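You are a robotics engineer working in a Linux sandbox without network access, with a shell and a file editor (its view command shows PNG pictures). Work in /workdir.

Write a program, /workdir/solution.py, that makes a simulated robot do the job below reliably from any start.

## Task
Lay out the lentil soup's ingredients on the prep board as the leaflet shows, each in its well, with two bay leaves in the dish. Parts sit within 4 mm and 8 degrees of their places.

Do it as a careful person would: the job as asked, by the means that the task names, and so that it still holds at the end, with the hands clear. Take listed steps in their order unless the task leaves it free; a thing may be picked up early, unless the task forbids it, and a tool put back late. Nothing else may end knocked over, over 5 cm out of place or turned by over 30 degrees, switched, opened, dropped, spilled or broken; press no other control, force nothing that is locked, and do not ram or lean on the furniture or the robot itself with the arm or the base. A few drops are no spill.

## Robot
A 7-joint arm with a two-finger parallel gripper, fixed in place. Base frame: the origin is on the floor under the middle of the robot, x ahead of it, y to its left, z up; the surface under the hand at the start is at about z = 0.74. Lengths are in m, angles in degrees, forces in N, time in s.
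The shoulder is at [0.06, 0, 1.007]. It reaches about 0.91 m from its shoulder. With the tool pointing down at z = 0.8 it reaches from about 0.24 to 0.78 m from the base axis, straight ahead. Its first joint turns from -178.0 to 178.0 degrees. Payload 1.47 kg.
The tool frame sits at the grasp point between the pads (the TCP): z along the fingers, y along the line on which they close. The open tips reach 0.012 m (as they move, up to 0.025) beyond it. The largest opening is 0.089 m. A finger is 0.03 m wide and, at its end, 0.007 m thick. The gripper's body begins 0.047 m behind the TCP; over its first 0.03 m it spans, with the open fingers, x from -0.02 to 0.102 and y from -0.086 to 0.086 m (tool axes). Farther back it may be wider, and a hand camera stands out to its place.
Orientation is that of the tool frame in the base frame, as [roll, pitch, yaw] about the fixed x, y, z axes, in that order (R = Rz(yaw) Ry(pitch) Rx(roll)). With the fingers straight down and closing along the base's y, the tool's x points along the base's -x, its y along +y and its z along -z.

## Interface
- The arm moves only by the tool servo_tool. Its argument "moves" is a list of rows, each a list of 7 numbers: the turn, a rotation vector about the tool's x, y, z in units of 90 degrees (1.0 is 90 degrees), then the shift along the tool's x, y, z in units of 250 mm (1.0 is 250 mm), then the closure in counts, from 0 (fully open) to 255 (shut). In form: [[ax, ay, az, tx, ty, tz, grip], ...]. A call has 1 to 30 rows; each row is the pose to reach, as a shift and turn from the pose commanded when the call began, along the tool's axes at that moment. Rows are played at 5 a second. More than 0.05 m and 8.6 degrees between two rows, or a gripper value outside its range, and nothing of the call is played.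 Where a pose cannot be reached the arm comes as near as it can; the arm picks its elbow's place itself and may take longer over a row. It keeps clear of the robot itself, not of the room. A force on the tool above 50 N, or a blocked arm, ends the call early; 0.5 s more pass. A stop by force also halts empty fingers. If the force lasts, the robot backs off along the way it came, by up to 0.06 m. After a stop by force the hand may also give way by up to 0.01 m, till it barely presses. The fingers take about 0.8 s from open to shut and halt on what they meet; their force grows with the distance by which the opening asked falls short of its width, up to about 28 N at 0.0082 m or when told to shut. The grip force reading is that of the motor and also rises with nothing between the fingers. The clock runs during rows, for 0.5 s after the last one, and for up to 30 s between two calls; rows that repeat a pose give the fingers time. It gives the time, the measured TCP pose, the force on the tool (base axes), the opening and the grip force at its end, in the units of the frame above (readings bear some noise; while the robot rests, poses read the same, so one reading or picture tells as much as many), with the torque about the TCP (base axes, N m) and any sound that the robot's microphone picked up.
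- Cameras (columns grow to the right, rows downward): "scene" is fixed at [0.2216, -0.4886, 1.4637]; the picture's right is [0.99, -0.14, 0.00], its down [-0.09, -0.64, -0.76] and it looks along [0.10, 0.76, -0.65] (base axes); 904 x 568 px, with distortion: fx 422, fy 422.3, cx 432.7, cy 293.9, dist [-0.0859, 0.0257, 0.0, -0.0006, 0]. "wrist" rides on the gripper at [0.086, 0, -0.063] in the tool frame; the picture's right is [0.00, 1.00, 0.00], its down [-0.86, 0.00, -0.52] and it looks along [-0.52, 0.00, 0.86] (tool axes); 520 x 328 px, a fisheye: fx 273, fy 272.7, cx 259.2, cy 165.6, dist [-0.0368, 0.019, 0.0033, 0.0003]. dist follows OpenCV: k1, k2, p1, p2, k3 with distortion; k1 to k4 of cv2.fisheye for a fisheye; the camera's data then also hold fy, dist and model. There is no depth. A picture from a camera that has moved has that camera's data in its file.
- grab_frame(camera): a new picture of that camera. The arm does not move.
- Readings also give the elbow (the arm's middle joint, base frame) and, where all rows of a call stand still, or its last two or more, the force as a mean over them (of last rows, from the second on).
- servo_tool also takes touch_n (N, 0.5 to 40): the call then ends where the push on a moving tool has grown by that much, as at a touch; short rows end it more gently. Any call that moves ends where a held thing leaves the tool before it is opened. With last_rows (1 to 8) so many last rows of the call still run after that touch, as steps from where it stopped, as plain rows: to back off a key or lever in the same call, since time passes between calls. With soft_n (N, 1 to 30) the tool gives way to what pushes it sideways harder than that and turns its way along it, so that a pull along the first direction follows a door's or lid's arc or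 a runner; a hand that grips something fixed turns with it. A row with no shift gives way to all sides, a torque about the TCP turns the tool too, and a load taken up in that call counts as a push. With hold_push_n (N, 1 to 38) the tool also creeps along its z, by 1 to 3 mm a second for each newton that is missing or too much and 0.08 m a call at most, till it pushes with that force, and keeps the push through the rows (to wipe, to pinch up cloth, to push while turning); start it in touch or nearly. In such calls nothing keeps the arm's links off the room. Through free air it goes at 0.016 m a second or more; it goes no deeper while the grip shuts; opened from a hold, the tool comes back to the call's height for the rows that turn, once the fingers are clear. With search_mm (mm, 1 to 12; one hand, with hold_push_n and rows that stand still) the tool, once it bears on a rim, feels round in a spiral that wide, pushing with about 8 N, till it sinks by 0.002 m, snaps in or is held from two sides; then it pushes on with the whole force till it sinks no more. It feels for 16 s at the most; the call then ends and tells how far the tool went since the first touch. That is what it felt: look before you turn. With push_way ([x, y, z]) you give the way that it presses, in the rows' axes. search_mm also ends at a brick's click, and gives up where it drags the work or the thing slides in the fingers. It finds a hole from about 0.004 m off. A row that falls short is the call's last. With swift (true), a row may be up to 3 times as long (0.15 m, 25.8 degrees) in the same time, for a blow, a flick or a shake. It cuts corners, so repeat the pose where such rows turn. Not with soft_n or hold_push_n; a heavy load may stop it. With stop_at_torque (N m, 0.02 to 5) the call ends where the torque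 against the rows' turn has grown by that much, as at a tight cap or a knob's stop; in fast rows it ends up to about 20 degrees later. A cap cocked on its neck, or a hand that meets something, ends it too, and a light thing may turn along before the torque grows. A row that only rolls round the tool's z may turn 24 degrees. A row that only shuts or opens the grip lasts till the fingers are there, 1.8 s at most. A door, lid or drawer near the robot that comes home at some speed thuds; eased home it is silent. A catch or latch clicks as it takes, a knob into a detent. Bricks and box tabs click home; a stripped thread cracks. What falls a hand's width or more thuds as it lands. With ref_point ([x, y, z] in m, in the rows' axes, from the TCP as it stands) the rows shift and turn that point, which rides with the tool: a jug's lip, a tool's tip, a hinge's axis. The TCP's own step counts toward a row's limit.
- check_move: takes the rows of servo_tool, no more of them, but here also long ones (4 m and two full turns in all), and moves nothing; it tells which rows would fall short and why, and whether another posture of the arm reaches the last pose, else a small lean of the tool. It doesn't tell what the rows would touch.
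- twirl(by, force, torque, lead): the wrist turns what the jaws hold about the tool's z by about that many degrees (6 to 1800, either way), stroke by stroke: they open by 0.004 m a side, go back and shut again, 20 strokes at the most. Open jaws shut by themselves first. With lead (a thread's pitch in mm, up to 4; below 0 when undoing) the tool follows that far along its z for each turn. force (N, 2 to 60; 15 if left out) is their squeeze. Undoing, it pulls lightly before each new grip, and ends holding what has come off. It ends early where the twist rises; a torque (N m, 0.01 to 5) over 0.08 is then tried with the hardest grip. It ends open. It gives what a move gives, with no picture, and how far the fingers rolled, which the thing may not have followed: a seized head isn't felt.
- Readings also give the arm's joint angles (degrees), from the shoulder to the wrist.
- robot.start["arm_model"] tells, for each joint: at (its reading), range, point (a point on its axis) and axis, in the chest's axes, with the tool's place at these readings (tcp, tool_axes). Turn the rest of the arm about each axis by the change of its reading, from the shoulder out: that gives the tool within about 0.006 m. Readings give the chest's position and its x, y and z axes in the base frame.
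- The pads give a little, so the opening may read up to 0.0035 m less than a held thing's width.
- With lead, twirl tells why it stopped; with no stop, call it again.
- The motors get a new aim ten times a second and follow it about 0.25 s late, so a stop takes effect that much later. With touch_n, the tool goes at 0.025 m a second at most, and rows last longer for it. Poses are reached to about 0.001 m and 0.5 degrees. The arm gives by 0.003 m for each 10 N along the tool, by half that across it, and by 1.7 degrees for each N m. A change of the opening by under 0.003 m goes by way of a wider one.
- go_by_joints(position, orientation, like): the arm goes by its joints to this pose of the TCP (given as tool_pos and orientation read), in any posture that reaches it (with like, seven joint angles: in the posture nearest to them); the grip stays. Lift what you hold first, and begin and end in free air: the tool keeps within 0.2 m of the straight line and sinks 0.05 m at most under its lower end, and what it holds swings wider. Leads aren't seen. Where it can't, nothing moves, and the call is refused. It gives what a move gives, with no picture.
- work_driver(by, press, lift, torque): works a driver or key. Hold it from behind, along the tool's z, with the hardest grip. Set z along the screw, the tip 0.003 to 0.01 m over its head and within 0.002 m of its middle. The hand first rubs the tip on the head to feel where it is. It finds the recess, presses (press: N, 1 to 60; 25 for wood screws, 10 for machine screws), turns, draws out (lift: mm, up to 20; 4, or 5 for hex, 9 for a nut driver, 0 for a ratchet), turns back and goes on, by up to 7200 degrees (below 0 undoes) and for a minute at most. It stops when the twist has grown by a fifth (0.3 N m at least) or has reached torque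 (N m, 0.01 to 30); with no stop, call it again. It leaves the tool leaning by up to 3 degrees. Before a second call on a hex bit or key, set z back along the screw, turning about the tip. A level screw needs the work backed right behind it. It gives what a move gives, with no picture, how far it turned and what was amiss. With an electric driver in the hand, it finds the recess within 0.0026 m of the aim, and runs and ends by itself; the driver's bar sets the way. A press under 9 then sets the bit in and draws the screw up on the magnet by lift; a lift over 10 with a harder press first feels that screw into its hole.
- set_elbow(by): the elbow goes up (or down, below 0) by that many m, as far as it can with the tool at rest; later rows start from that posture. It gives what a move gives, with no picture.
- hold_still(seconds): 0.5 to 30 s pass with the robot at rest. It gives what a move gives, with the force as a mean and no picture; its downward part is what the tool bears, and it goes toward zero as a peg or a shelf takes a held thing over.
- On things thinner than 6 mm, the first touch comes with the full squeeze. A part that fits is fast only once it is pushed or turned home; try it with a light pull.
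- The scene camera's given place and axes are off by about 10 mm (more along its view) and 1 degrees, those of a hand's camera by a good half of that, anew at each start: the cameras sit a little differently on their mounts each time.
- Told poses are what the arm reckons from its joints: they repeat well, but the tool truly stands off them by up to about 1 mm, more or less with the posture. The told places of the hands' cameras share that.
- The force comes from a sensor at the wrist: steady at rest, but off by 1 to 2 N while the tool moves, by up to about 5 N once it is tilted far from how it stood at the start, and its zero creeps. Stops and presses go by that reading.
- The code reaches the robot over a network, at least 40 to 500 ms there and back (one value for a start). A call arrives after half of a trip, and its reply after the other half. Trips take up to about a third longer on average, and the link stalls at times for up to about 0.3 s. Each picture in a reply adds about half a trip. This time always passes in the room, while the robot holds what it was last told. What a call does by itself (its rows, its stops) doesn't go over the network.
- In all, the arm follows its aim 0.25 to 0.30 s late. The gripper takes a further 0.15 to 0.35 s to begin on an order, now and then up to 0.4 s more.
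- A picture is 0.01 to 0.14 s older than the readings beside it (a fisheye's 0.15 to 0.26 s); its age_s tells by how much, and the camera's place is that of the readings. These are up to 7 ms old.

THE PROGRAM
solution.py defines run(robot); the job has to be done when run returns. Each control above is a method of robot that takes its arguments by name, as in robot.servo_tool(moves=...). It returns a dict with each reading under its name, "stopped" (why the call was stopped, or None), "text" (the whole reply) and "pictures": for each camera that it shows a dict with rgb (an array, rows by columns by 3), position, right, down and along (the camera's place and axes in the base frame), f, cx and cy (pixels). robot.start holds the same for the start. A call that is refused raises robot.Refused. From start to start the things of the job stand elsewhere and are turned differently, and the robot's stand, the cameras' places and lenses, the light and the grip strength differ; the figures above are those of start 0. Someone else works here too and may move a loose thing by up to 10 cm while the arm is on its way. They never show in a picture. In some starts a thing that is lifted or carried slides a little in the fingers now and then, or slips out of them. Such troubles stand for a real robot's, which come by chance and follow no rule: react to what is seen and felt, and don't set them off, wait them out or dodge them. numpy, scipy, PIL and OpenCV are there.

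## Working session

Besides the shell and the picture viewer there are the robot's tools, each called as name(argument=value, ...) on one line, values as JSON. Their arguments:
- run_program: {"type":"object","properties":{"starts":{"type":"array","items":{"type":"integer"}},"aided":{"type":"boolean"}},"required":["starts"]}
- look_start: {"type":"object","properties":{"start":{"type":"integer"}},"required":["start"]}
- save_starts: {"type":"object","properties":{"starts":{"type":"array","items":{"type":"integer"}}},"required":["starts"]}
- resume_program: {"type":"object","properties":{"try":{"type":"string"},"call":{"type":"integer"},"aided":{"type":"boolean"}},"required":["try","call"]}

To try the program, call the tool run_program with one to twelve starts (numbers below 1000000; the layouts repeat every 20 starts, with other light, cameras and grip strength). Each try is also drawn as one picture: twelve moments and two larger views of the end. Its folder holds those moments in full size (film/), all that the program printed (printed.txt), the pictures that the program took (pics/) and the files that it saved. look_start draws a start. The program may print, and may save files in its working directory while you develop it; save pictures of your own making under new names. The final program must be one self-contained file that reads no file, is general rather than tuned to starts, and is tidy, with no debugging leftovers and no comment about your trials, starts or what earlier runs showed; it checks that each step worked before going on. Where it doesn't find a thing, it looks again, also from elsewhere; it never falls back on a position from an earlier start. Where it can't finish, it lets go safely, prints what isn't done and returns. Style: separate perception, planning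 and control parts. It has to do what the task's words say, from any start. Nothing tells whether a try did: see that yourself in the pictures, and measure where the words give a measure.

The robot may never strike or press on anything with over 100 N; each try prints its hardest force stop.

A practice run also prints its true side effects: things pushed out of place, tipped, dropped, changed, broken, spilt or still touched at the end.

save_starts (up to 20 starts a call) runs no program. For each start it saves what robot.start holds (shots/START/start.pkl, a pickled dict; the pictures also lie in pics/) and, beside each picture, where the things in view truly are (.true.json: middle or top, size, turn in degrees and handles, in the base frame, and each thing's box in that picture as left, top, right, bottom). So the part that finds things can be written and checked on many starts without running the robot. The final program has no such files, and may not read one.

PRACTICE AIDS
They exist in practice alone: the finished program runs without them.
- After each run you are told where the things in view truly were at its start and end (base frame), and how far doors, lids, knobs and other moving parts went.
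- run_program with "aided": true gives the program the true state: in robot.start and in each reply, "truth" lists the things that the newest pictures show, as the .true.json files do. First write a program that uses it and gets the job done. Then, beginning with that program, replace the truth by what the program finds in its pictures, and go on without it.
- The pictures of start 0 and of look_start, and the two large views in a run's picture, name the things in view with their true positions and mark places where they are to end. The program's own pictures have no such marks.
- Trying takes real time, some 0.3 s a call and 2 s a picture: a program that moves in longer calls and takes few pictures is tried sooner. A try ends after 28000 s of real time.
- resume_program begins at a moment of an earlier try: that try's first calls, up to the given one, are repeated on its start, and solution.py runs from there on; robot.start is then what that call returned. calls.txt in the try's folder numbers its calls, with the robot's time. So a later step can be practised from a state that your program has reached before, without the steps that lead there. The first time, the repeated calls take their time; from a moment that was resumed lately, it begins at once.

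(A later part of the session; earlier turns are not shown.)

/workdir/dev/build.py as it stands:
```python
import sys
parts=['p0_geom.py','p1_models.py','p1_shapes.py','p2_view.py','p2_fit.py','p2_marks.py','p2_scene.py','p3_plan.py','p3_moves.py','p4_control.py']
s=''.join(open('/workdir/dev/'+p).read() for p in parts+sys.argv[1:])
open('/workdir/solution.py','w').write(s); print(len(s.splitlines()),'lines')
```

```bash
cd /workdir/dev; python3 build.py; cp ../solution.py clean_v3.py; awk 'length>120' ../solution.py; python3 -m pyflakes ../solution.py 2>&1 | head; grep -nE "open\(|pickle|truth|DEV|start ?[0-9]|print\(" ../solution.py; cat meas.py; sed -n 1,40p ../solution.py
```

```text
1985 lines
python3.13: No module named pyflakes
1985:    print("Not done: " + "; ".join(faults) if faults else "All parts are in their places.")
import numpy as np,sys
G=[(-100,-82),(27,-82),(8,6),(78,16),(-135,0),(-62,0),(-135,82),(-50,82),(25,82),(100,82),(127,-70),(127,-59),(127,-81)]
N='sausage squash pot1 pot2 onion tomato jar oregano cumin coriander dish leaf1 leaf2'.split()
for l in sys.stdin:
    v=np.array(l.split(),float);b=v[1:4];p=v[4:].reshape(13,3);a=np.radians(b[2]);R=np.array([[np.cos(a),-np.sin(a)],[np.sin(a),np.cos(a)]])
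    e=np.linalg.norm(p[:,:2]-b[:2]-np.array(G)@R.T,axis=1);y=np.abs(p[:,2]-b[2]-20*(np.arange(13)==4))
    print(int(v[0]),'worst %.1f mm (%s), %d deg (%s)'%(e.max(),N[e.argmax()],y.max(),N[y.argmax()]))
"""Lays out the lentil soup's ingredients on the prep board, in the leaflet's order.

Perception fits models of the board and the things to the hand camera's pictures.  Planning chooses
grasps, viewpoints and routes over a height map.  Control moves each part, looks whether it sits in its
place, and finds it and moves it again where it doesn't.
"""

import collections
import contextlib
import functools
import itertools

import cv2
import numpy as np
from scipy import ndimage
from scipy.interpolate import CubicSpline
from scipy.spatial.transform import Rotation

# =============================================================================
# Geometry.  Poses are 4 x 4 matrices; lengths are in m and angles in degrees.
# =============================================================================

MM = 0.001
EX, EY, EZ = np.eye(3)


def unit(v):
    return v / np.maximum(np.linalg.norm(v, axis=-1, keepdims=True), 1e-12)


def turn(vector):
    """The rotation matrix of a rotation vector."""
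    return Rotation.from_rotvec(np.asarray(vector, float), degrees=True).as_matrix()


def turn_vector(matrix):
    return Rotation.from_matrix(matrix).as_rotvec(degrees=True)


def pose(position=(0, 0, 0), rotation=None, yaw=0.0):
```

run_program(starts=[220,221,222,223,224,225,226,227,228,229], aided=false)

```text
start 220: the program ran to its end; ended at 925 s after 358 calls; force stops 0; side effects: none; picture: runs/038_start220/film.png
truly, at the start (base frame, m): prep board middle [0.528, 0.222, 0.762], turned -45.0 degrees; sausage link middle [0.199, 0.452, 0.766], turned 41.0 degrees; squash quarter middle [0.415, 0.491, 0.772], turned -37.0 degrees; baby potato middle [0.219, 0.374, 0.772], turned 25.0 degrees; baby potato middle [0.293, 0.334, 0.772], turned 60.0 degrees; pearl onion middle [0.323, 0.568, 0.778], turned -25.0 degrees; salad tomato middle [0.323, 0.434, 0.774], turned -45.0 degrees; lentil jar middle [0.786, 0.119, 0.795], turned -45.0 degrees; oregano tin middle [0.829, -0.036, 0.771], turned -45.0 degrees; cumin tin middle [0.712, 0.059, 0.771], turned -45.0 degrees; coriander tin middle [0.853, 0.059, 0.771], turned -45.0 degrees; herb dish middle [0.643, -0.034, 0.766], turned -45.0 degrees; fresh bay leaf middle [0.708, -0.121, 0.787], turned -50.0 degrees; fresh bay leaf middle [0.736, -0.15, 0.787], turned -50.0 degrees; slate board middle [0.528, 0.222, 0.759], turned -45.0 degrees; recipe leaflet middle [0.76, 0.435, 0.873], turned -45.0 degrees
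truly, at the end (base frame, m): prep board middle [0.528, 0.222, 0.762], turned -45.0 degrees; sausage link middle [0.401, 0.235, 0.774], turned -45.0 degrees; squash quarter middle [0.489, 0.145, 0.78], turned -45.0 degrees; baby potato middle [0.539, 0.219, 0.78], turned -46.0 degrees; baby potato middle [0.596, 0.178, 0.78], turned -48.0 degrees; pearl onion middle [0.433, 0.318, 0.786], turned -45.0 degrees; salad tomato middle [0.484, 0.266, 0.782], turned -45.0 degrees; lentil jar middle [0.492, 0.375, 0.803], turned -44.0 degrees; oregano tin middle [0.551, 0.315, 0.779], turned -45.0 degrees; cumin tin middle [0.604, 0.261, 0.779], turned -46.0 degrees; coriander tin middle [0.657, 0.209, 0.779], turned -45.0 degrees; herb dish middle [0.568, 0.082, 0.774], turned -42.0 degrees; fresh bay leaf middle [0.576, 0.09, 0.766], turned -45.0 degrees; fresh bay leaf middle [0.559, 0.075, 0.766], turned -48.0 degrees; slate board middle [0.528, 0.222, 0.759], turned -45.0 degrees; paprika tin middle [0.772, 0.013, 0.771], turned -45.0 degrees
All parts are in their places.

start 221: the program ran to its end; ended at 828 s after 317 calls; force stops 0; side effects: none; picture: runs/038_start221/film.png
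truly, at the start (base frame, m): prep board middle [0.528, 0.222, 0.762], turned -45.0 degrees; sausage link middle [0.199, 0.452, 0.766], turned 41.0 degrees; squash quarter middle [0.415, 0.491, 0.772], turned -37.0 degrees; baby potato middle [0.218, 0.374, 0.772], turned 25.0 degrees; baby potato middle [0.293, 0.334, 0.772], turned 60.0 degrees; pearl onion middle [0.323, 0.568, 0.778], turned -25.0 degrees; salad tomato middle [0.323, 0.434, 0.774], turned -45.0 degrees; lentil jar middle [0.786, 0.119, 0.795], turned -45.0 degrees; oregano tin middle [0.829, -0.036, 0.771], turned -45.0 degrees; cumin tin middle [0.712, 0.059, 0.771], turned -45.0 degrees; coriander tin middle [0.853, 0.059, 0.771], turned -45.0 degrees; herb dish middle [0.643, -0.034, 0.766], turned -45.0 degrees; fresh bay leaf middle [0.708, -0.121, 0.787], turned -50.0 degrees; fresh bay leaf middle [0.736, -0.149, 0.787], turned -50.0 degrees; slate board middle [0.528, 0.222, 0.759], turned -45.0 degrees; recipe leaflet middle [0.72, 0.459, 0.873], turned -44.0 degrees
truly, at the end (base frame, m): prep board middle [0.528, 0.222, 0.762], turned -45.0 degrees; sausage link middle [0.401, 0.235, 0.774], turned -45.0 degrees; squash quarter middle [0.488, 0.146, 0.78], turned -45.0 degrees; baby potato middle [0.537, 0.221, 0.78], turned -46.0 degrees; baby potato middle [0.595, 0.178, 0.78], turned -45.0 degrees; pearl onion middle [0.434, 0.318, 0.786], turned -44.0 degrees; salad tomato middle [0.486, 0.266, 0.782], turned -45.0 degrees; lentil jar middle [0.49, 0.375, 0.803], turned -46.0 degrees; oregano tin middle [0.55, 0.315, 0.779], turned -45.0 degrees; cumin tin middle [0.604, 0.262, 0.779], turned -46.0 degrees; coriander tin middle [0.657, 0.208, 0.779], turned -46.0 degrees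; herb dish middle [0.568, 0.083, 0.774], turned -45.0 degrees; fresh bay leaf middle [0.576, 0.09, 0.766], turned -46.0 degrees; fresh bay leaf middle [0.561, 0.074, 0.766], turned -46.0 degrees; slate board middle [0.528, 0.222, 0.759], turned -45.0 degrees; recipe leaflet middle [0.72, 0.459, 0.873], turned -44.0 degrees
All parts are in their places.

start 222: the program ran to its end; ended at 869 s after 381 calls; force stops 0; side effects: none; picture: runs/038_start222/film.png
truly, at the start (base frame, m): prep board middle [0.539, 0.221, 0.762], turned -44.0 degrees; sausage link middle [0.207, 0.446, 0.766], turned 42.0 degrees; squash quarter middle [0.422, 0.488, 0.772], turned -36.0 degrees; baby potato middle [0.227, 0.368, 0.772], turned 26.0 degrees; baby potato middle [0.302, 0.329, 0.772], turned 61.0 degrees; pearl onion middle [0.329, 0.564, 0.778], turned -24.0 degrees; salad tomato middle [0.331, 0.43, 0.774], turned -44.0 degrees; lentil jar middle [0.799, 0.122, 0.795], turned -44.0 degrees; oregano tin middle [0.843, -0.033, 0.771], turned -44.0 degrees; cumin tin middle [0.725, 0.061, 0.771], turned -44.0 degrees; coriander tin middle [0.867, 0.063, 0.771], turned -44.0 degrees; herb dish middle [0.657, -0.034, 0.766], turned -44.0 degrees; fresh bay leaf middle [0.724, -0.119, 0.787], turned -49.0 degrees; fresh bay leaf middle [0.752, -0.147, 0.787], turned -49.0 degrees
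truly, at the end (base frame, m): prep board middle [0.539, 0.221, 0.762], turned -44.0 degrees; sausage link middle [0.412, 0.232, 0.774], turned -44.0 degrees; squash quarter middle [0.5, 0.144, 0.78], turned -44.0 degrees; baby potato middle [0.55, 0.22, 0.78], turned -47.0 degrees; baby potato middle [0.607, 0.178, 0.78], turned -44.0 degrees; pearl onion middle [0.442, 0.315, 0.786], turned -44.0 degrees; salad tomato middle [0.494, 0.264, 0.782], turned -43.0 degrees; lentil jar middle [0.498, 0.373, 0.803], turned -44.0 degrees; oregano tin middle [0.561, 0.314, 0.779], turned -44.0 degrees; cumin tin middle [0.614, 0.263, 0.779], turned -44.0 degrees; coriander tin middle [0.668, 0.209, 0.779], turned -44.0 degrees; herb dish middle [0.581, 0.082, 0.774], turned -45.0 degrees; fresh bay leaf middle [0.589, 0.088, 0.766], turned -47.0 degrees; fresh bay leaf middle [0.575, 0.073, 0.766], turned -44.0 degrees; slate board middle [0.539, 0.221, 0.759], turned -44.0 degrees; recipe leaflet middle [0.757, 0.436, 0.873], turned -45.0 degrees
All parts are in their places.

start 223: the program ran to its end; ended at 809 s after 312 calls; force stops 0; side effects: none; picture: runs/038_start223/film.png
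truly, at the start (base frame, m): prep board middle [0.528, 0.222, 0.762], turned -45.0 degrees; sausage link middle [0.199, 0.452, 0.766], turned 41.0 degrees; squash quarter middle [0.415, 0.491, 0.772], turned -37.0 degrees; baby potato middle [0.219, 0.374, 0.772], turned 25.0 degrees; baby potato middle [0.293, 0.334, 0.772], turned 60.0 degrees; pearl onion middle [0.323, 0.568, 0.778], turned -25.0 degrees; salad tomato middle [0.323, 0.434, 0.774], turned -45.0 degrees; lentil jar middle [0.786, 0.119, 0.795], turned -45.0 degrees; oregano tin middle [0.829, -0.036, 0.771], turned -45.0 degrees; cumin tin middle [0.712, 0.059, 0.771], turned -45.0 degrees; coriander tin middle [0.853, 0.059, 0.771], turned -45.0 degrees; herb dish middle [0.643, -0.034, 0.766], turned -45.0 degrees; fresh bay leaf middle [0.708, -0.121, 0.787], turned -50.0 degrees; fresh bay leaf middle [0.736, -0.15, 0.787], turned -50.0 degrees; slate board middle [0.528, 0.222, 0.759], turned -45.0 degrees; recipe leaflet middle [0.706, 0.481, 0.873], turned -44.0 degrees
truly, at the end (base frame, m): prep board middle [0.528, 0.222, 0.762], turned -45.0 degrees; sausage link middle [0.401, 0.235, 0.774], turned -45.0 degrees; squash quarter middle [0.488, 0.147, 0.78], turned -46.0 degrees; baby potato middle [0.539, 0.22, 0.78], turned -47.0 degrees; baby potato middle [0.595, 0.178, 0.78], turned -46.0 degrees; pearl onion middle [0.433, 0.317, 0.786], turned -46.0 degrees; salad tomato middle [0.485, 0.266, 0.782], turned -46.0 degrees; lentil jar middle [0.491, 0.375, 0.803], turned -45.0 degrees; oregano tin middle [0.551, 0.315, 0.779], turned -45.0 degrees; cumin tin middle [0.604, 0.263, 0.779], turned -46.0 degrees; coriander tin middle [0.657, 0.209, 0.779], turned -45.0 degrees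; herb dish middle [0.568, 0.082, 0.774], turned -45.0 degrees; fresh bay leaf middle [0.575, 0.09, 0.766], turned -46.0 degrees; fresh bay leaf middle [0.562, 0.074, 0.766], turned -46.0 degrees; slate board middle [0.528, 0.222, 0.759], turned -45.0 degrees; paprika tin middle [0.772, 0.013, 0.771], turned -45.0 degrees
All parts are in their places.

start 224: the program ran to its end; ended at 792 s after 315 calls; force stops 0; side effects: none; picture: runs/038_start224/film.png
truly, at the start (base frame, m): prep board middle [0.528, 0.222, 0.762], turned -45.0 degrees; sausage link middle [0.199, 0.452, 0.766], turned 41.0 degrees; squash quarter middle [0.415, 0.491, 0.772], turned -37.0 degrees; baby potato middle [0.219, 0.374, 0.772], turned 25.0 degrees; baby potato middle [0.293, 0.334, 0.772], turned 60.0 degrees; pearl onion middle [0.323, 0.568, 0.778], turned -25.0 degrees; salad tomato middle [0.323, 0.434, 0.774], turned -45.0 degrees; lentil jar middle [0.786, 0.119, 0.795], turned -45.0 degrees; oregano tin middle [0.829, -0.036, 0.771], turned -45.0 degrees; cumin tin middle [0.712, 0.059, 0.771], turned -45.0 degrees; coriander tin middle [0.853, 0.059, 0.771], turned -45.0 degrees; herb dish middle [0.643, -0.034, 0.766], turned -45.0 degrees; fresh bay leaf middle [0.708, -0.121, 0.787], turned -50.0 degrees; fresh bay leaf middle [0.736, -0.15, 0.787], turned -50.0 degrees; slate board middle [0.528, 0.222, 0.759], turned -45.0 degrees
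truly, at the end (base frame, m): prep board middle [0.528, 0.222, 0.762], turned -45.0 degrees; sausage link middle [0.401, 0.235, 0.774], turned -45.0 degrees; squash quarter middle [0.487, 0.146, 0.78], turned -46.0 degrees; baby potato middle [0.537, 0.221, 0.78], turned -45.0 degrees; baby potato middle [0.594, 0.179, 0.78], turned -47.0 degrees; pearl onion middle [0.433, 0.317, 0.786], turned -45.0 degrees; salad tomato middle [0.485, 0.265, 0.782], turned -45.0 degrees; lentil jar middle [0.49, 0.375, 0.803], turned -43.0 degrees; oregano tin middle [0.551, 0.315, 0.779], turned -45.0 degrees; cumin tin middle [0.604, 0.262, 0.779], turned -52.0 degrees; coriander tin middle [0.657, 0.209, 0.779], turned -45.0 degrees; herb dish middle [0.569, 0.083, 0.774], turned -44.0 degrees; fresh bay leaf middle [0.575, 0.091, 0.766], turned -46.0 degrees; fresh bay leaf middle [0.56, 0.075, 0.766], turned -47.0 degrees; slate board middle [0.528, 0.222, 0.759], turned -45.0 degrees; recipe leaflet middle [0.753, 0.425, 0.873], turned -46.0 degrees
All parts are in their places.

start 225: the program ran to its end; ended at 816 s after 348 calls; force stops 0; side effects: none; picture: runs/038_start225/film.png
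truly, at the start (base frame, m): prep board middle [0.532, 0.224, 0.762], turned -45.0 degrees; sausage link middle [0.204, 0.455, 0.766], turned 41.0 degrees; squash quarter middle [0.42, 0.493, 0.772], turned -37.0 degrees; baby potato middle [0.223, 0.377, 0.772], turned 25.0 degrees; baby potato middle [0.298, 0.337, 0.772], turned 60.0 degrees; pearl onion middle [0.328, 0.571, 0.778], turned -25.0 degrees; salad tomato middle [0.328, 0.437, 0.774], turned -45.0 degrees; lentil jar middle [0.79, 0.121, 0.795], turned -45.0 degrees; oregano tin middle [0.833, -0.034, 0.771], turned -45.0 degrees; cumin tin middle [0.716, 0.061, 0.771], turned -45.0 degrees; coriander tin middle [0.857, 0.061, 0.771], turned -45.0 degrees; herb dish middle [0.647, -0.032, 0.766], turned -45.0 degrees; fresh bay leaf middle [0.712, -0.119, 0.787], turned -50.0 degrees; fresh bay leaf middle [0.74, -0.147, 0.787], turned -50.0 degrees
truly, at the end (base frame, m): prep board middle [0.532, 0.224, 0.762], turned -45.0 degrees; sausage link middle [0.406, 0.238, 0.774], turned -45.0 degrees; squash quarter middle [0.492, 0.148, 0.78], turned -45.0 degrees; baby potato middle [0.542, 0.222, 0.78], turned -47.0 degrees; baby potato middle [0.599, 0.18, 0.78], turned -46.0 degrees; pearl onion middle [0.438, 0.32, 0.786], turned -45.0 degrees; salad tomato middle [0.49, 0.269, 0.782], turned -45.0 degrees; lentil jar middle [0.495, 0.377, 0.803], turned -45.0 degrees; oregano tin middle [0.555, 0.318, 0.779], turned -45.0 degrees; cumin tin middle [0.608, 0.264, 0.779], turned -46.0 degrees; coriander tin middle [0.661, 0.211, 0.779], turned -46.0 degrees; herb dish middle [0.573, 0.085, 0.774], turned -17.0 degrees; fresh bay leaf middle [0.579, 0.093, 0.766], turned -46.0 degrees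; fresh bay leaf middle [0.564, 0.078, 0.766], turned -45.0 degrees; slate board middle [0.532, 0.224, 0.759], turned -45.0 degrees; recipe leaflet middle [0.754, 0.437, 0.873], turned -43.0 degrees
All parts are in their places.

start 226: the program ran to its end; ended at 777 s after 311 calls; force stops 0; side effects: none; picture: runs/038_start226/film.png
truly, at the start (base frame, m): prep board middle [0.528, 0.222, 0.762], turned -45.0 degrees; sausage link middle [0.199, 0.452, 0.766], turned 41.0 degrees; squash quarter middle [0.415, 0.491, 0.772], turned -37.0 degrees; baby potato middle [0.219, 0.374, 0.772], turned 25.0 degrees; baby potato middle [0.293, 0.334, 0.772], turned 60.0 degrees; pearl onion middle [0.323, 0.568, 0.778], turned -25.0 degrees; salad tomato middle [0.323, 0.434, 0.774], turned -45.0 degrees; lentil jar middle [0.786, 0.119, 0.795], turned -45.0 degrees; oregano tin middle [0.829, -0.036, 0.771], turned -45.0 degrees; cumin tin middle [0.712, 0.059, 0.771], turned -45.0 degrees; coriander tin middle [0.853, 0.059, 0.771], turned -45.0 degrees; herb dish middle [0.643, -0.034, 0.766], turned -45.0 degrees; fresh bay leaf middle [0.708, -0.121, 0.787], turned -50.0 degrees; fresh bay leaf middle [0.736, -0.15, 0.787], turned -50.0 degrees; slate board middle [0.528, 0.222, 0.759], turned -45.0 degrees
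truly, at the end (base frame, m): prep board middle [0.528, 0.222, 0.762], turned -45.0 degrees; sausage link middle [0.401, 0.236, 0.774], turned -45.0 degrees; squash quarter middle [0.489, 0.144, 0.78], turned -45.0 degrees; baby potato middle [0.538, 0.221, 0.78], turned -45.0 degrees; baby potato middle [0.595, 0.177, 0.78], turned -49.0 degrees; pearl onion middle [0.433, 0.317, 0.786], turned -44.0 degrees; salad tomato middle [0.484, 0.266, 0.782], turned -45.0 degrees; lentil jar middle [0.491, 0.375, 0.803], turned -44.0 degrees; oregano tin middle [0.55, 0.315, 0.779], turned -45.0 degrees; cumin tin middle [0.604, 0.262, 0.779], turned -45.0 degrees; coriander tin middle [0.657, 0.208, 0.779], turned -42.0 degrees; herb dish middle [0.568, 0.082, 0.774], turned -45.0 degrees; fresh bay leaf middle [0.576, 0.089, 0.766], turned -46.0 degrees; fresh bay leaf middle [0.56, 0.075, 0.766], turned -47.0 degrees; slate board middle [0.528, 0.222, 0.759], turned -45.0 degrees; recipe leaflet middle [0.789, 0.393, 0.873], turned -46.0 degrees
All parts are in their places.

start 227: the program ran to its end; ended at 782 s after 307 calls; force stops 0; side effects: none; picture: runs/038_start227/film.png
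truly, at the start (base frame, m): prep board middle [0.536, 0.229, 0.762], turned -45.0 degrees; sausage link middle [0.206, 0.456, 0.766], turned 41.0 degrees; squash quarter middle [0.421, 0.496, 0.772], turned -37.0 degrees; baby potato middle [0.226, 0.378, 0.772], turned 25.0 degrees; baby potato middle [0.3, 0.339, 0.772], turned 60.0 degrees; pearl onion middle [0.328, 0.573, 0.778], turned -25.0 degrees; salad tomato middle [0.33, 0.439, 0.774], turned -45.0 degrees; lentil jar middle [0.795, 0.128, 0.795], turned -45.0 degrees; oregano tin middle [0.839, -0.027, 0.771], turned -45.0 degrees; cumin tin middle [0.722, 0.067, 0.771], turned -45.0 degrees; coriander tin middle [0.863, 0.069, 0.771], turned -45.0 degrees; herb dish middle [0.653, -0.026, 0.766], turned -45.0 degrees; fresh bay leaf middle [0.719, -0.113, 0.787], turned -50.0 degrees; fresh bay leaf middle [0.748, -0.141, 0.787], turned -49.0 degrees; slate board middle [0.536, 0.229, 0.759], turned -45.0 degrees; paprika tin middle [0.782, 0.022, 0.771], turned -45.0 degrees
truly, at the end (base frame, m): prep board middle [0.536, 0.229, 0.762], turned -45.0 degrees; sausage link middle [0.41, 0.241, 0.774], turned -45.0 degrees; squash quarter middle [0.498, 0.15, 0.78], turned -44.0 degrees; baby potato middle [0.546, 0.228, 0.78], turned -44.0 degrees; baby potato middle [0.602, 0.185, 0.78], turned -45.0 degrees; pearl onion middle [0.441, 0.324, 0.786], turned -45.0 degrees; salad tomato middle [0.494, 0.272, 0.782], turned -44.0 degrees; lentil jar middle [0.498, 0.382, 0.803], turned -45.0 degrees; oregano tin middle [0.559, 0.322, 0.779], turned -44.0 degrees; cumin tin middle [0.612, 0.271, 0.779], turned -45.0 degrees; coriander tin middle [0.666, 0.217, 0.779], turned -44.0 degrees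; herb dish middle [0.578, 0.089, 0.774], turned -44.0 degrees; fresh bay leaf middle [0.584, 0.097, 0.766], turned -47.0 degrees; fresh bay leaf middle [0.57, 0.082, 0.766], turned -46.0 degrees; slate board middle [0.536, 0.229, 0.759], turned -45.0 degrees; recipe leaflet middle [0.746, 0.441, 0.873], turned -44.0 degrees
All parts are in their places.

start 228: the program ran to its end; ended at 739 s after 314 calls; force stops 0; side effects: none; picture: runs/038_start228/film.png
truly, at the start (base frame, m): prep board middle [0.528, 0.222, 0.762], turned -45.0 degrees; sausage link middle [0.199, 0.452, 0.766], turned 41.0 degrees; squash quarter middle [0.415, 0.491, 0.772], turned -37.0 degrees; baby potato middle [0.219, 0.374, 0.772], turned 25.0 degrees; baby potato middle [0.293, 0.334, 0.772], turned 60.0 degrees; pearl onion middle [0.323, 0.568, 0.778], turned -25.0 degrees; salad tomato middle [0.323, 0.434, 0.774], turned -45.0 degrees; lentil jar middle [0.786, 0.119, 0.795], turned -45.0 degrees; oregano tin middle [0.829, -0.036, 0.771], turned -45.0 degrees; cumin tin middle [0.712, 0.059, 0.771], turned -45.0 degrees; coriander tin middle [0.853, 0.059, 0.771], turned -45.0 degrees; herb dish middle [0.643, -0.034, 0.766], turned -45.0 degrees; slate board middle [0.528, 0.222, 0.759], turned -45.0 degrees
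truly, at the end (base frame, m): prep board middle [0.528, 0.222, 0.762], turned -45.0 degrees; sausage link middle [0.401, 0.236, 0.774], turned -45.0 degrees; squash quarter middle [0.489, 0.144, 0.78], turned -45.0 degrees; baby potato middle [0.538, 0.22, 0.78], turned -46.0 degrees; baby potato middle [0.595, 0.178, 0.78], turned -47.0 degrees; pearl onion middle [0.432, 0.317, 0.786], turned -45.0 degrees; salad tomato middle [0.486, 0.268, 0.782], turned -45.0 degrees; lentil jar middle [0.492, 0.375, 0.803], turned -44.0 degrees; oregano tin middle [0.551, 0.316, 0.779], turned -45.0 degrees; cumin tin middle [0.605, 0.261, 0.779], turned -46.0 degrees; coriander tin middle [0.657, 0.209, 0.779], turned -45.0 degrees; herb dish middle [0.568, 0.082, 0.774], turned -45.0 degrees; fresh bay leaf middle [0.575, 0.091, 0.766], turned -47.0 degrees; fresh bay leaf middle [0.559, 0.075, 0.766], turned -44.0 degrees; slate board middle [0.528, 0.222, 0.759], turned -45.0 degrees; recipe leaflet middle [0.759, 0.409, 0.873], turned -46.0 degrees
All parts are in their places.

start 229: the program ran to its end; ended at 913 s after 342 calls; force stops 0; side effects: none; picture: runs/038_start229/film.png
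truly, at the start (base frame, m): prep board middle [0.528, 0.222, 0.762], turned -45.0 degrees; sausage link middle [0.199, 0.452, 0.766], turned 41.0 degrees; squash quarter middle [0.415, 0.491, 0.772], turned -37.0 degrees; baby potato middle [0.219, 0.374, 0.772], turned 25.0 degrees; baby potato middle [0.293, 0.334, 0.772], turned 60.0 degrees; pearl onion middle [0.323, 0.568, 0.778], turned -25.0 degrees; salad tomato middle [0.323, 0.434, 0.774], turned -45.0 degrees; lentil jar middle [0.786, 0.119, 0.795], turned -45.0 degrees; oregano tin middle [0.829, -0.036, 0.771], turned -45.0 degrees; cumin tin middle [0.712, 0.059, 0.771], turned -45.0 degrees; coriander tin middle [0.853, 0.059, 0.771], turned -45.0 degrees; herb dish middle [0.643, -0.034, 0.766], turned -45.0 degrees; fresh bay leaf middle [0.708, -0.121, 0.787], turned -50.0 degrees; fresh bay leaf middle [0.736, -0.15, 0.787], turned -50.0 degrees; slate board middle [0.528, 0.222, 0.759], turned -45.0 degrees; paprika tin middle [0.772, 0.013, 0.771], turned -45.0 degrees
truly, at the end (base frame, m): prep board middle [0.528, 0.222, 0.762], turned -45.0 degrees; sausage link middle [0.401, 0.235, 0.774], turned -45.0 degrees; squash quarter middle [0.489, 0.144, 0.78], turned -45.0 degrees; baby potato middle [0.538, 0.221, 0.78], turned -45.0 degrees; baby potato middle [0.594, 0.179, 0.78], turned -44.0 degrees; pearl onion middle [0.434, 0.317, 0.786], turned -45.0 degrees; salad tomato middle [0.484, 0.266, 0.782], turned -45.0 degrees; lentil jar middle [0.491, 0.375, 0.803], turned -45.0 degrees; oregano tin middle [0.551, 0.315, 0.779], turned -45.0 degrees; cumin tin middle [0.603, 0.262, 0.779], turned -47.0 degrees; coriander tin middle [0.657, 0.209, 0.779], turned -44.0 degrees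; herb dish middle [0.568, 0.082, 0.774], turned -44.0 degrees; fresh bay leaf middle [0.575, 0.09, 0.766], turned -46.0 degrees; fresh bay leaf middle [0.559, 0.074, 0.766], turned -48.0 degrees; slate board middle [0.528, 0.222, 0.759], turned -45.0 degrees; recipe leaflet middle [0.732, 0.451, 0.873], turned -43.0 degrees
All parts are in their places.
```

```bash
cd /workdir/dev; sed -i 's/-20\*(np.arange(13)==4)//' meas.py; python3 meas.py <<'EOF'
220 528 222 -45 401 235 -45 489 145 -45 539 219 -46 596 178 -48 433 318 -45 484 266 -45 492 375 -44 551 315 -45 604 261 -46 657 209 -45 568 82 -42 576 90 -45 559 75 -48
221 528 222 -45 401 235 -45 488 146 -45 537 221 -46 595 178 -45 434 318 -44 486 266 -45 490 375 -46 550 315 -45 604 262 -46 657 208 -46 568 83 -45 576 90 -46 561 74 -46
222 539 221 -44 412 232 -44 500 144 -44 550 220 -47 607 178 -44 442 315 -44 494 264 -43 498 373 -44 561 314 -44 614 263 -44 668 209 -44 581 82 -45 589 88 -47 575 73 -44
223 528 222 -45 401 235 -45 488 147 -46 539 220 -47 595 178 -46 433 317 -46 485 266 -46 491 375 -45 551 315 -45 604 263 -46 657 209 -45 568 82 -45 575 90 -46 562 74 -46
224 528 222 -45 401 235 -45 487 146 -46 537 221 -45 594 179 -47 433 317 -45 485 265 -45 490 375 -43 551 315 -45 604 262 -52 657 209 -45 569 83 -44 575 91 -46 560 75 -47
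225 532 224 -45 406 238 -45 492 148 -45 542 222 -47 599 180 -46 438 320 -45 490 269 -45 495 377 -45 555 318 -45 608 264 -46 661 211 -46 573 85 -17 579 93 -46 564 78 -45
226 528 222 -45 401 236 -45 489 144 -45 538 221 -45 595 177 -49 433 317 -44 484 266 -45 491 375 -44 550 315 -45 604 262 -45 657 208 -42 568 82 -45 576 89 -46 560 75 -47
227 536 229 -45 410 241 -45 498 150 -44 546 228 -44 602 185 -45 441 324 -45 494 272 -44 498 382 -45 559 322 -44 612 271 -45 666 217 -44 578 89 -44 584 97 -47 570 82 -46
228 528 222 -45 401 236 -45 489 144 -45 538 220 -46 595 178 -47 432 317 -45 486 268 -45 492 375 -44 551 316 -45 605 261 -46 657 209 -45 568 82 -45 575 91 -47 559 75 -44
229 528 222 -45 401 235 -45 489 144 -45 538 221 -45 594 179 -44 434 317 -45 484 266 -45 491 375 -45 551 315 -45 603 262 -47 657 209 -44 568 82 -44 575 90 -46 559 74 -48
EOF
cd ../runs/038_start225; grep -c grab_frame calls.txt; python3 - <<'EOF'
from PIL import Image, ImageDraw
import glob
fs=sorted(glob.glob('pics/*wrist.png'))
print(len(fs))
sel=fs[-42:-14]
W=Image.new('RGB',(390*4,246*7))
for i,f in enumerate(sel):
    im=Image.open(f).resize((390,246)); ImageDraw.Draw(im).text((3,3),f[5:8],fill='yellow'); W.paste(im,(390*(i%4),246*(i//4)))
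W.save('/workdir/v/d225.png')
EOF
```

```text
220 worst 1.9 mm (pot1), 3 deg (pot2)
221 worst 1.8 mm (tomato), 1 deg (pot1)
222 worst 2.4 mm (leaf1), 3 deg (pot1)
223 worst 2.4 mm (squash), 2 deg (pot1)
224 worst 2.4 mm (squash), 7 deg (cumin)
225 worst 3.0 mm (sausage), 28 deg (dish)
226 worst 2.1 mm (sausage), 4 deg (pot2)
227 worst 2.8 mm (sausage), 2 deg (leaf1)
228 worst 2.8 mm (tomato), 2 deg (pot2)
229 worst 1.8 mm (leaf2), 3 deg (leaf2)
92
92
```

View /workdir/v/d225.png

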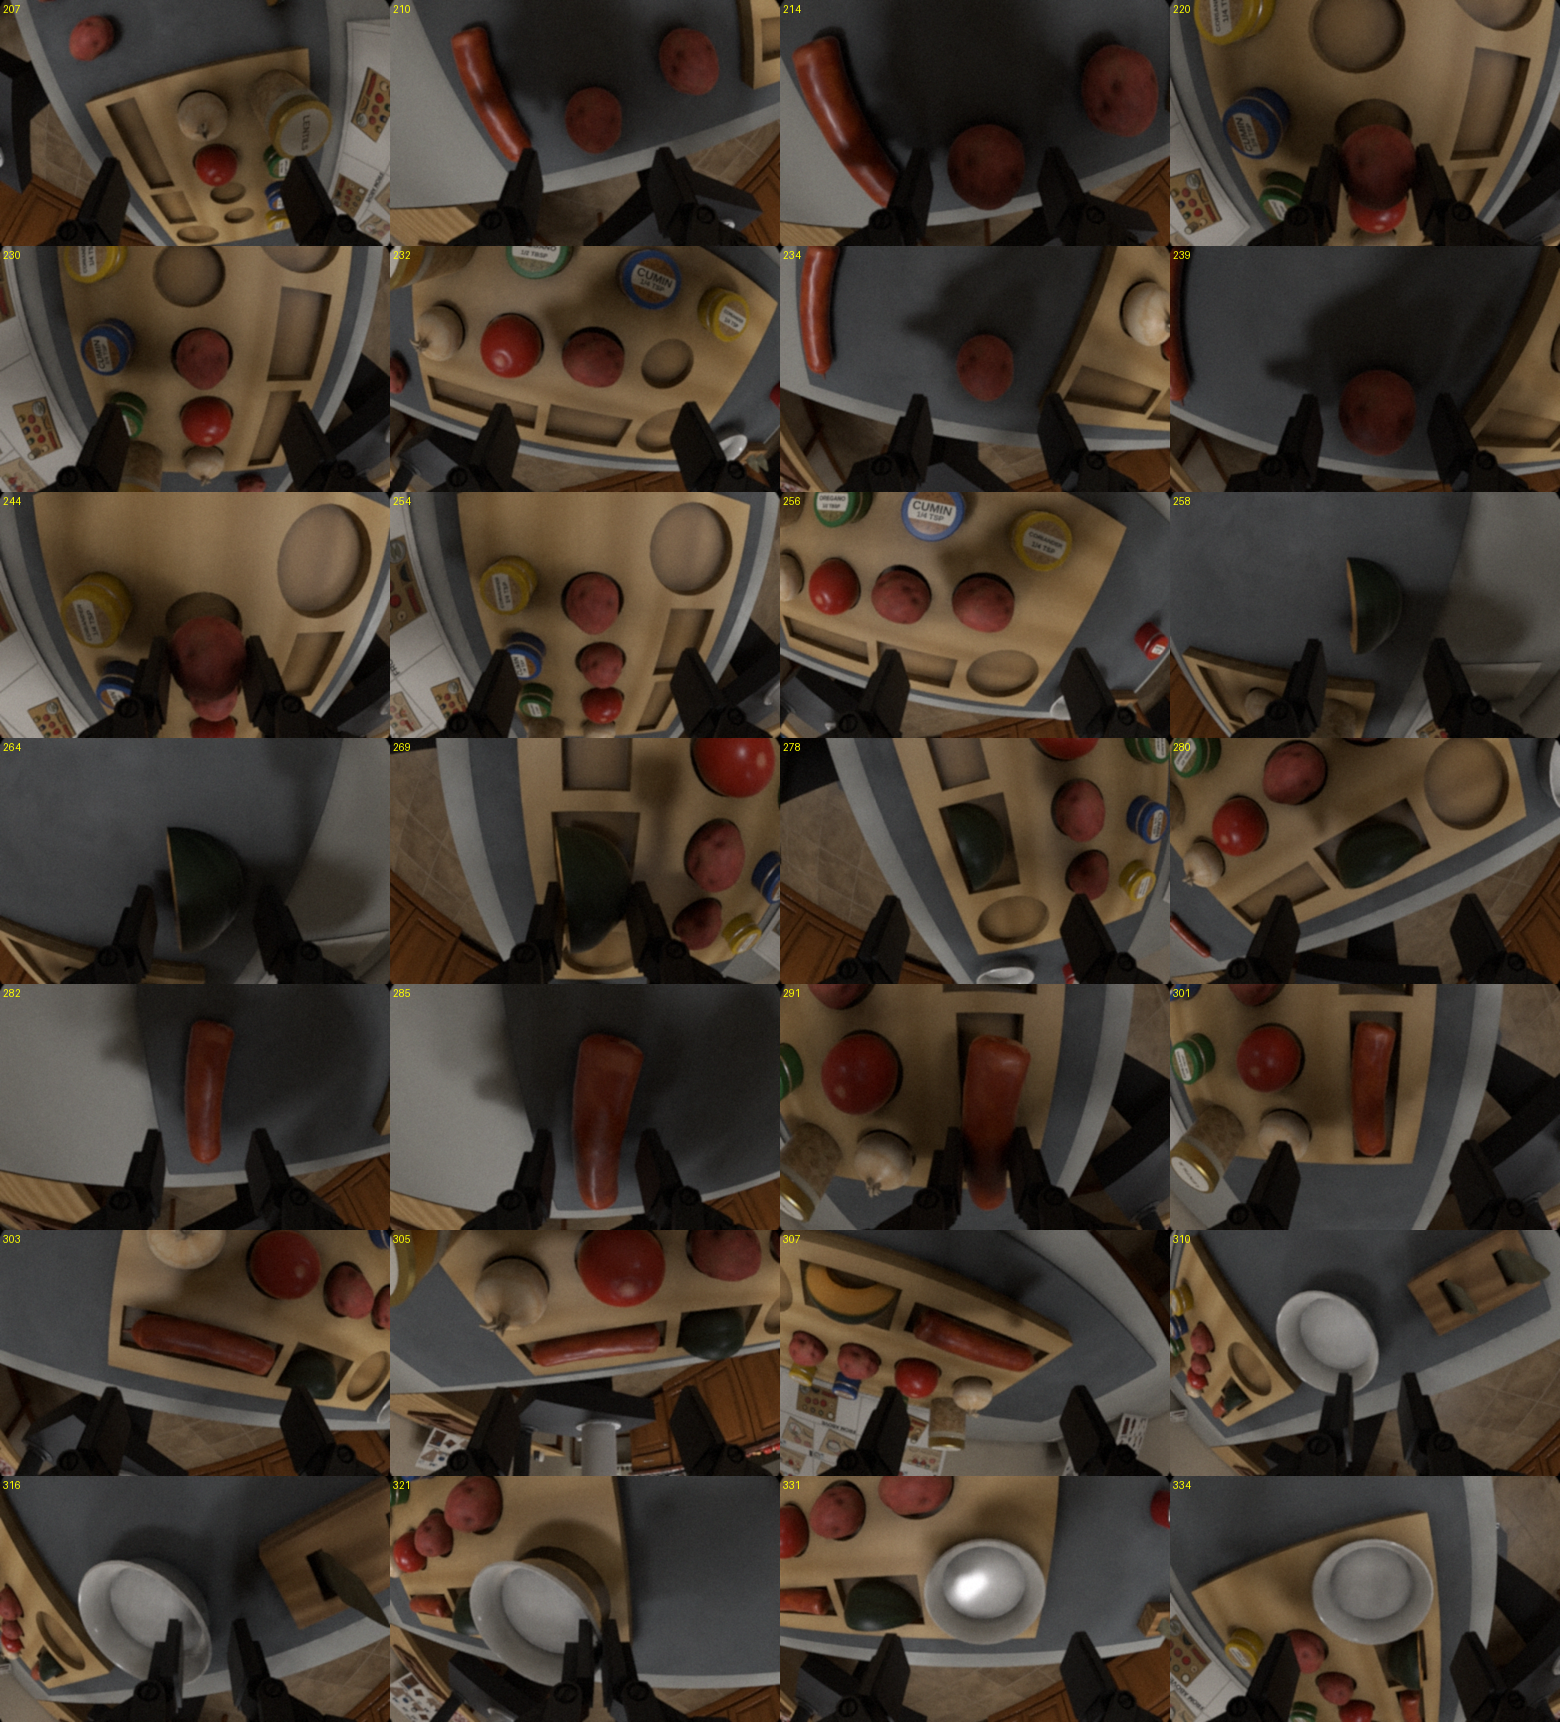

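```bash
cd /workdir/dev; python3 build.py dev_tail.py; grep -n -A6 "def turn_between" p0_geom.py
```

```text
2091 lines
80:def turn_between(a, b):
81-    """The least rotation that takes one direction into another."""
82-    return turn(unit(np.cross(a, b)) * angle_between(a, b))
83-
84-
85-def gap(a, b):
86-    """How far two poses are apart: distance and angle."""
```

run_program(starts=[224,225], aided=true)

```text
start 224: the program ran to its end; ended at 806 s after 327 calls; force stops 0; side effects: none; picture: runs/039_start224/film.png
truly, at the start (base frame, m): prep board middle [0.528, 0.222, 0.762], turned -45.0 degrees; sausage link middle [0.199, 0.452, 0.766], turned 41.0 degrees; squash quarter middle [0.415, 0.491, 0.772], turned -37.0 degrees; baby potato middle [0.219, 0.374, 0.772], turned 25.0 degrees; baby potato middle [0.293, 0.334, 0.772], turned 60.0 degrees; pearl onion middle [0.323, 0.568, 0.778], turned -25.0 degrees; salad tomato middle [0.323, 0.434, 0.774], turned -45.0 degrees; lentil jar middle [0.786, 0.119, 0.795], turned -45.0 degrees; oregano tin middle [0.829, -0.036, 0.771], turned -45.0 degrees; cumin tin middle [0.712, 0.059, 0.771], turned -45.0 degrees; coriander tin middle [0.853, 0.059, 0.771], turned -45.0 degrees; herb dish middle [0.643, -0.034, 0.766], turned -45.0 degrees; fresh bay leaf middle [0.708, -0.121, 0.787], turned -50.0 degrees; fresh bay leaf middle [0.736, -0.15, 0.787], turned -50.0 degrees; slate board middle [0.528, 0.222, 0.759], turned -45.0 degrees
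truly, at the end (base frame, m): prep board middle [0.528, 0.222, 0.762], turned -45.0 degrees; sausage link middle [0.401, 0.236, 0.774], turned -45.0 degrees; squash quarter middle [0.489, 0.145, 0.78], turned -45.0 degrees; baby potato middle [0.538, 0.22, 0.78], turned -46.0 degrees; baby potato middle [0.594, 0.178, 0.78], turned -45.0 degrees; pearl onion middle [0.435, 0.317, 0.786], turned -43.0 degrees; salad tomato middle [0.485, 0.267, 0.782], turned -45.0 degrees; lentil jar middle [0.491, 0.376, 0.803], turned -44.0 degrees; oregano tin middle [0.551, 0.315, 0.779], turned -45.0 degrees; cumin tin middle [0.604, 0.262, 0.779], turned -45.0 degrees; coriander tin middle [0.657, 0.21, 0.779], turned -45.0 degrees; herb dish middle [0.568, 0.082, 0.774], turned -44.0 degrees; fresh bay leaf middle [0.576, 0.091, 0.766], turned -45.0 degrees; fresh bay leaf middle [0.561, 0.075, 0.766], turned -46.0 degrees; slate board middle [0.528, 0.222, 0.759], turned -45.0 degrees; recipe leaflet middle [0.753, 0.425, 0.873], turned -46.0 degrees
All parts are in their places.

start 225: the program ran to its end; ended at 878 s after 383 calls; force stops 0; side effects: none; picture: runs/039_start225/film.png
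truly, at the start (base frame, m): prep board middle [0.532, 0.224, 0.762], turned -45.0 degrees; sausage link middle [0.204, 0.455, 0.766], turned 41.0 degrees; squash quarter middle [0.42, 0.493, 0.772], turned -37.0 degrees; baby potato middle [0.223, 0.377, 0.772], turned 25.0 degrees; baby potato middle [0.298, 0.337, 0.772], turned 60.0 degrees; pearl onion middle [0.328, 0.571, 0.778], turned -25.0 degrees; salad tomato middle [0.328, 0.437, 0.774], turned -45.0 degrees; lentil jar middle [0.79, 0.121, 0.795], turned -45.0 degrees; oregano tin middle [0.833, -0.034, 0.771], turned -45.0 degrees; cumin tin middle [0.716, 0.061, 0.771], turned -45.0 degrees; coriander tin middle [0.857, 0.061, 0.771], turned -45.0 degrees; herb dish middle [0.647, -0.032, 0.766], turned -45.0 degrees; fresh bay leaf middle [0.712, -0.119, 0.787], turned -50.0 degrees; fresh bay leaf middle [0.74, -0.147, 0.787], turned -50.0 degrees
truly, at the end (base frame, m): prep board middle [0.532, 0.224, 0.762], turned -45.0 degrees; sausage link middle [0.406, 0.239, 0.774], turned -45.0 degrees; squash quarter middle [0.493, 0.147, 0.78], turned -45.0 degrees; baby potato middle [0.543, 0.222, 0.78], turned -47.0 degrees; baby potato middle [0.598, 0.18, 0.78], turned -47.0 degrees; pearl onion middle [0.438, 0.32, 0.786], turned -45.0 degrees; salad tomato middle [0.492, 0.268, 0.782], turned -45.0 degrees; lentil jar middle [0.495, 0.378, 0.803], turned -45.0 degrees; oregano tin middle [0.556, 0.317, 0.779], turned -46.0 degrees; cumin tin middle [0.608, 0.264, 0.779], turned -47.0 degrees; coriander tin middle [0.662, 0.211, 0.779], turned -46.0 degrees; herb dish middle [0.572, 0.085, 0.774], turned -43.0 degrees; fresh bay leaf middle [0.58, 0.094, 0.766], turned -46.0 degrees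; fresh bay leaf middle [0.564, 0.078, 0.766], turned -50.0 degrees; slate board middle [0.532, 0.224, 0.759], turned -45.0 degrees; recipe leaflet middle [0.754, 0.437, 0.873], turned -43.0 degrees
All parts are in their places.
```

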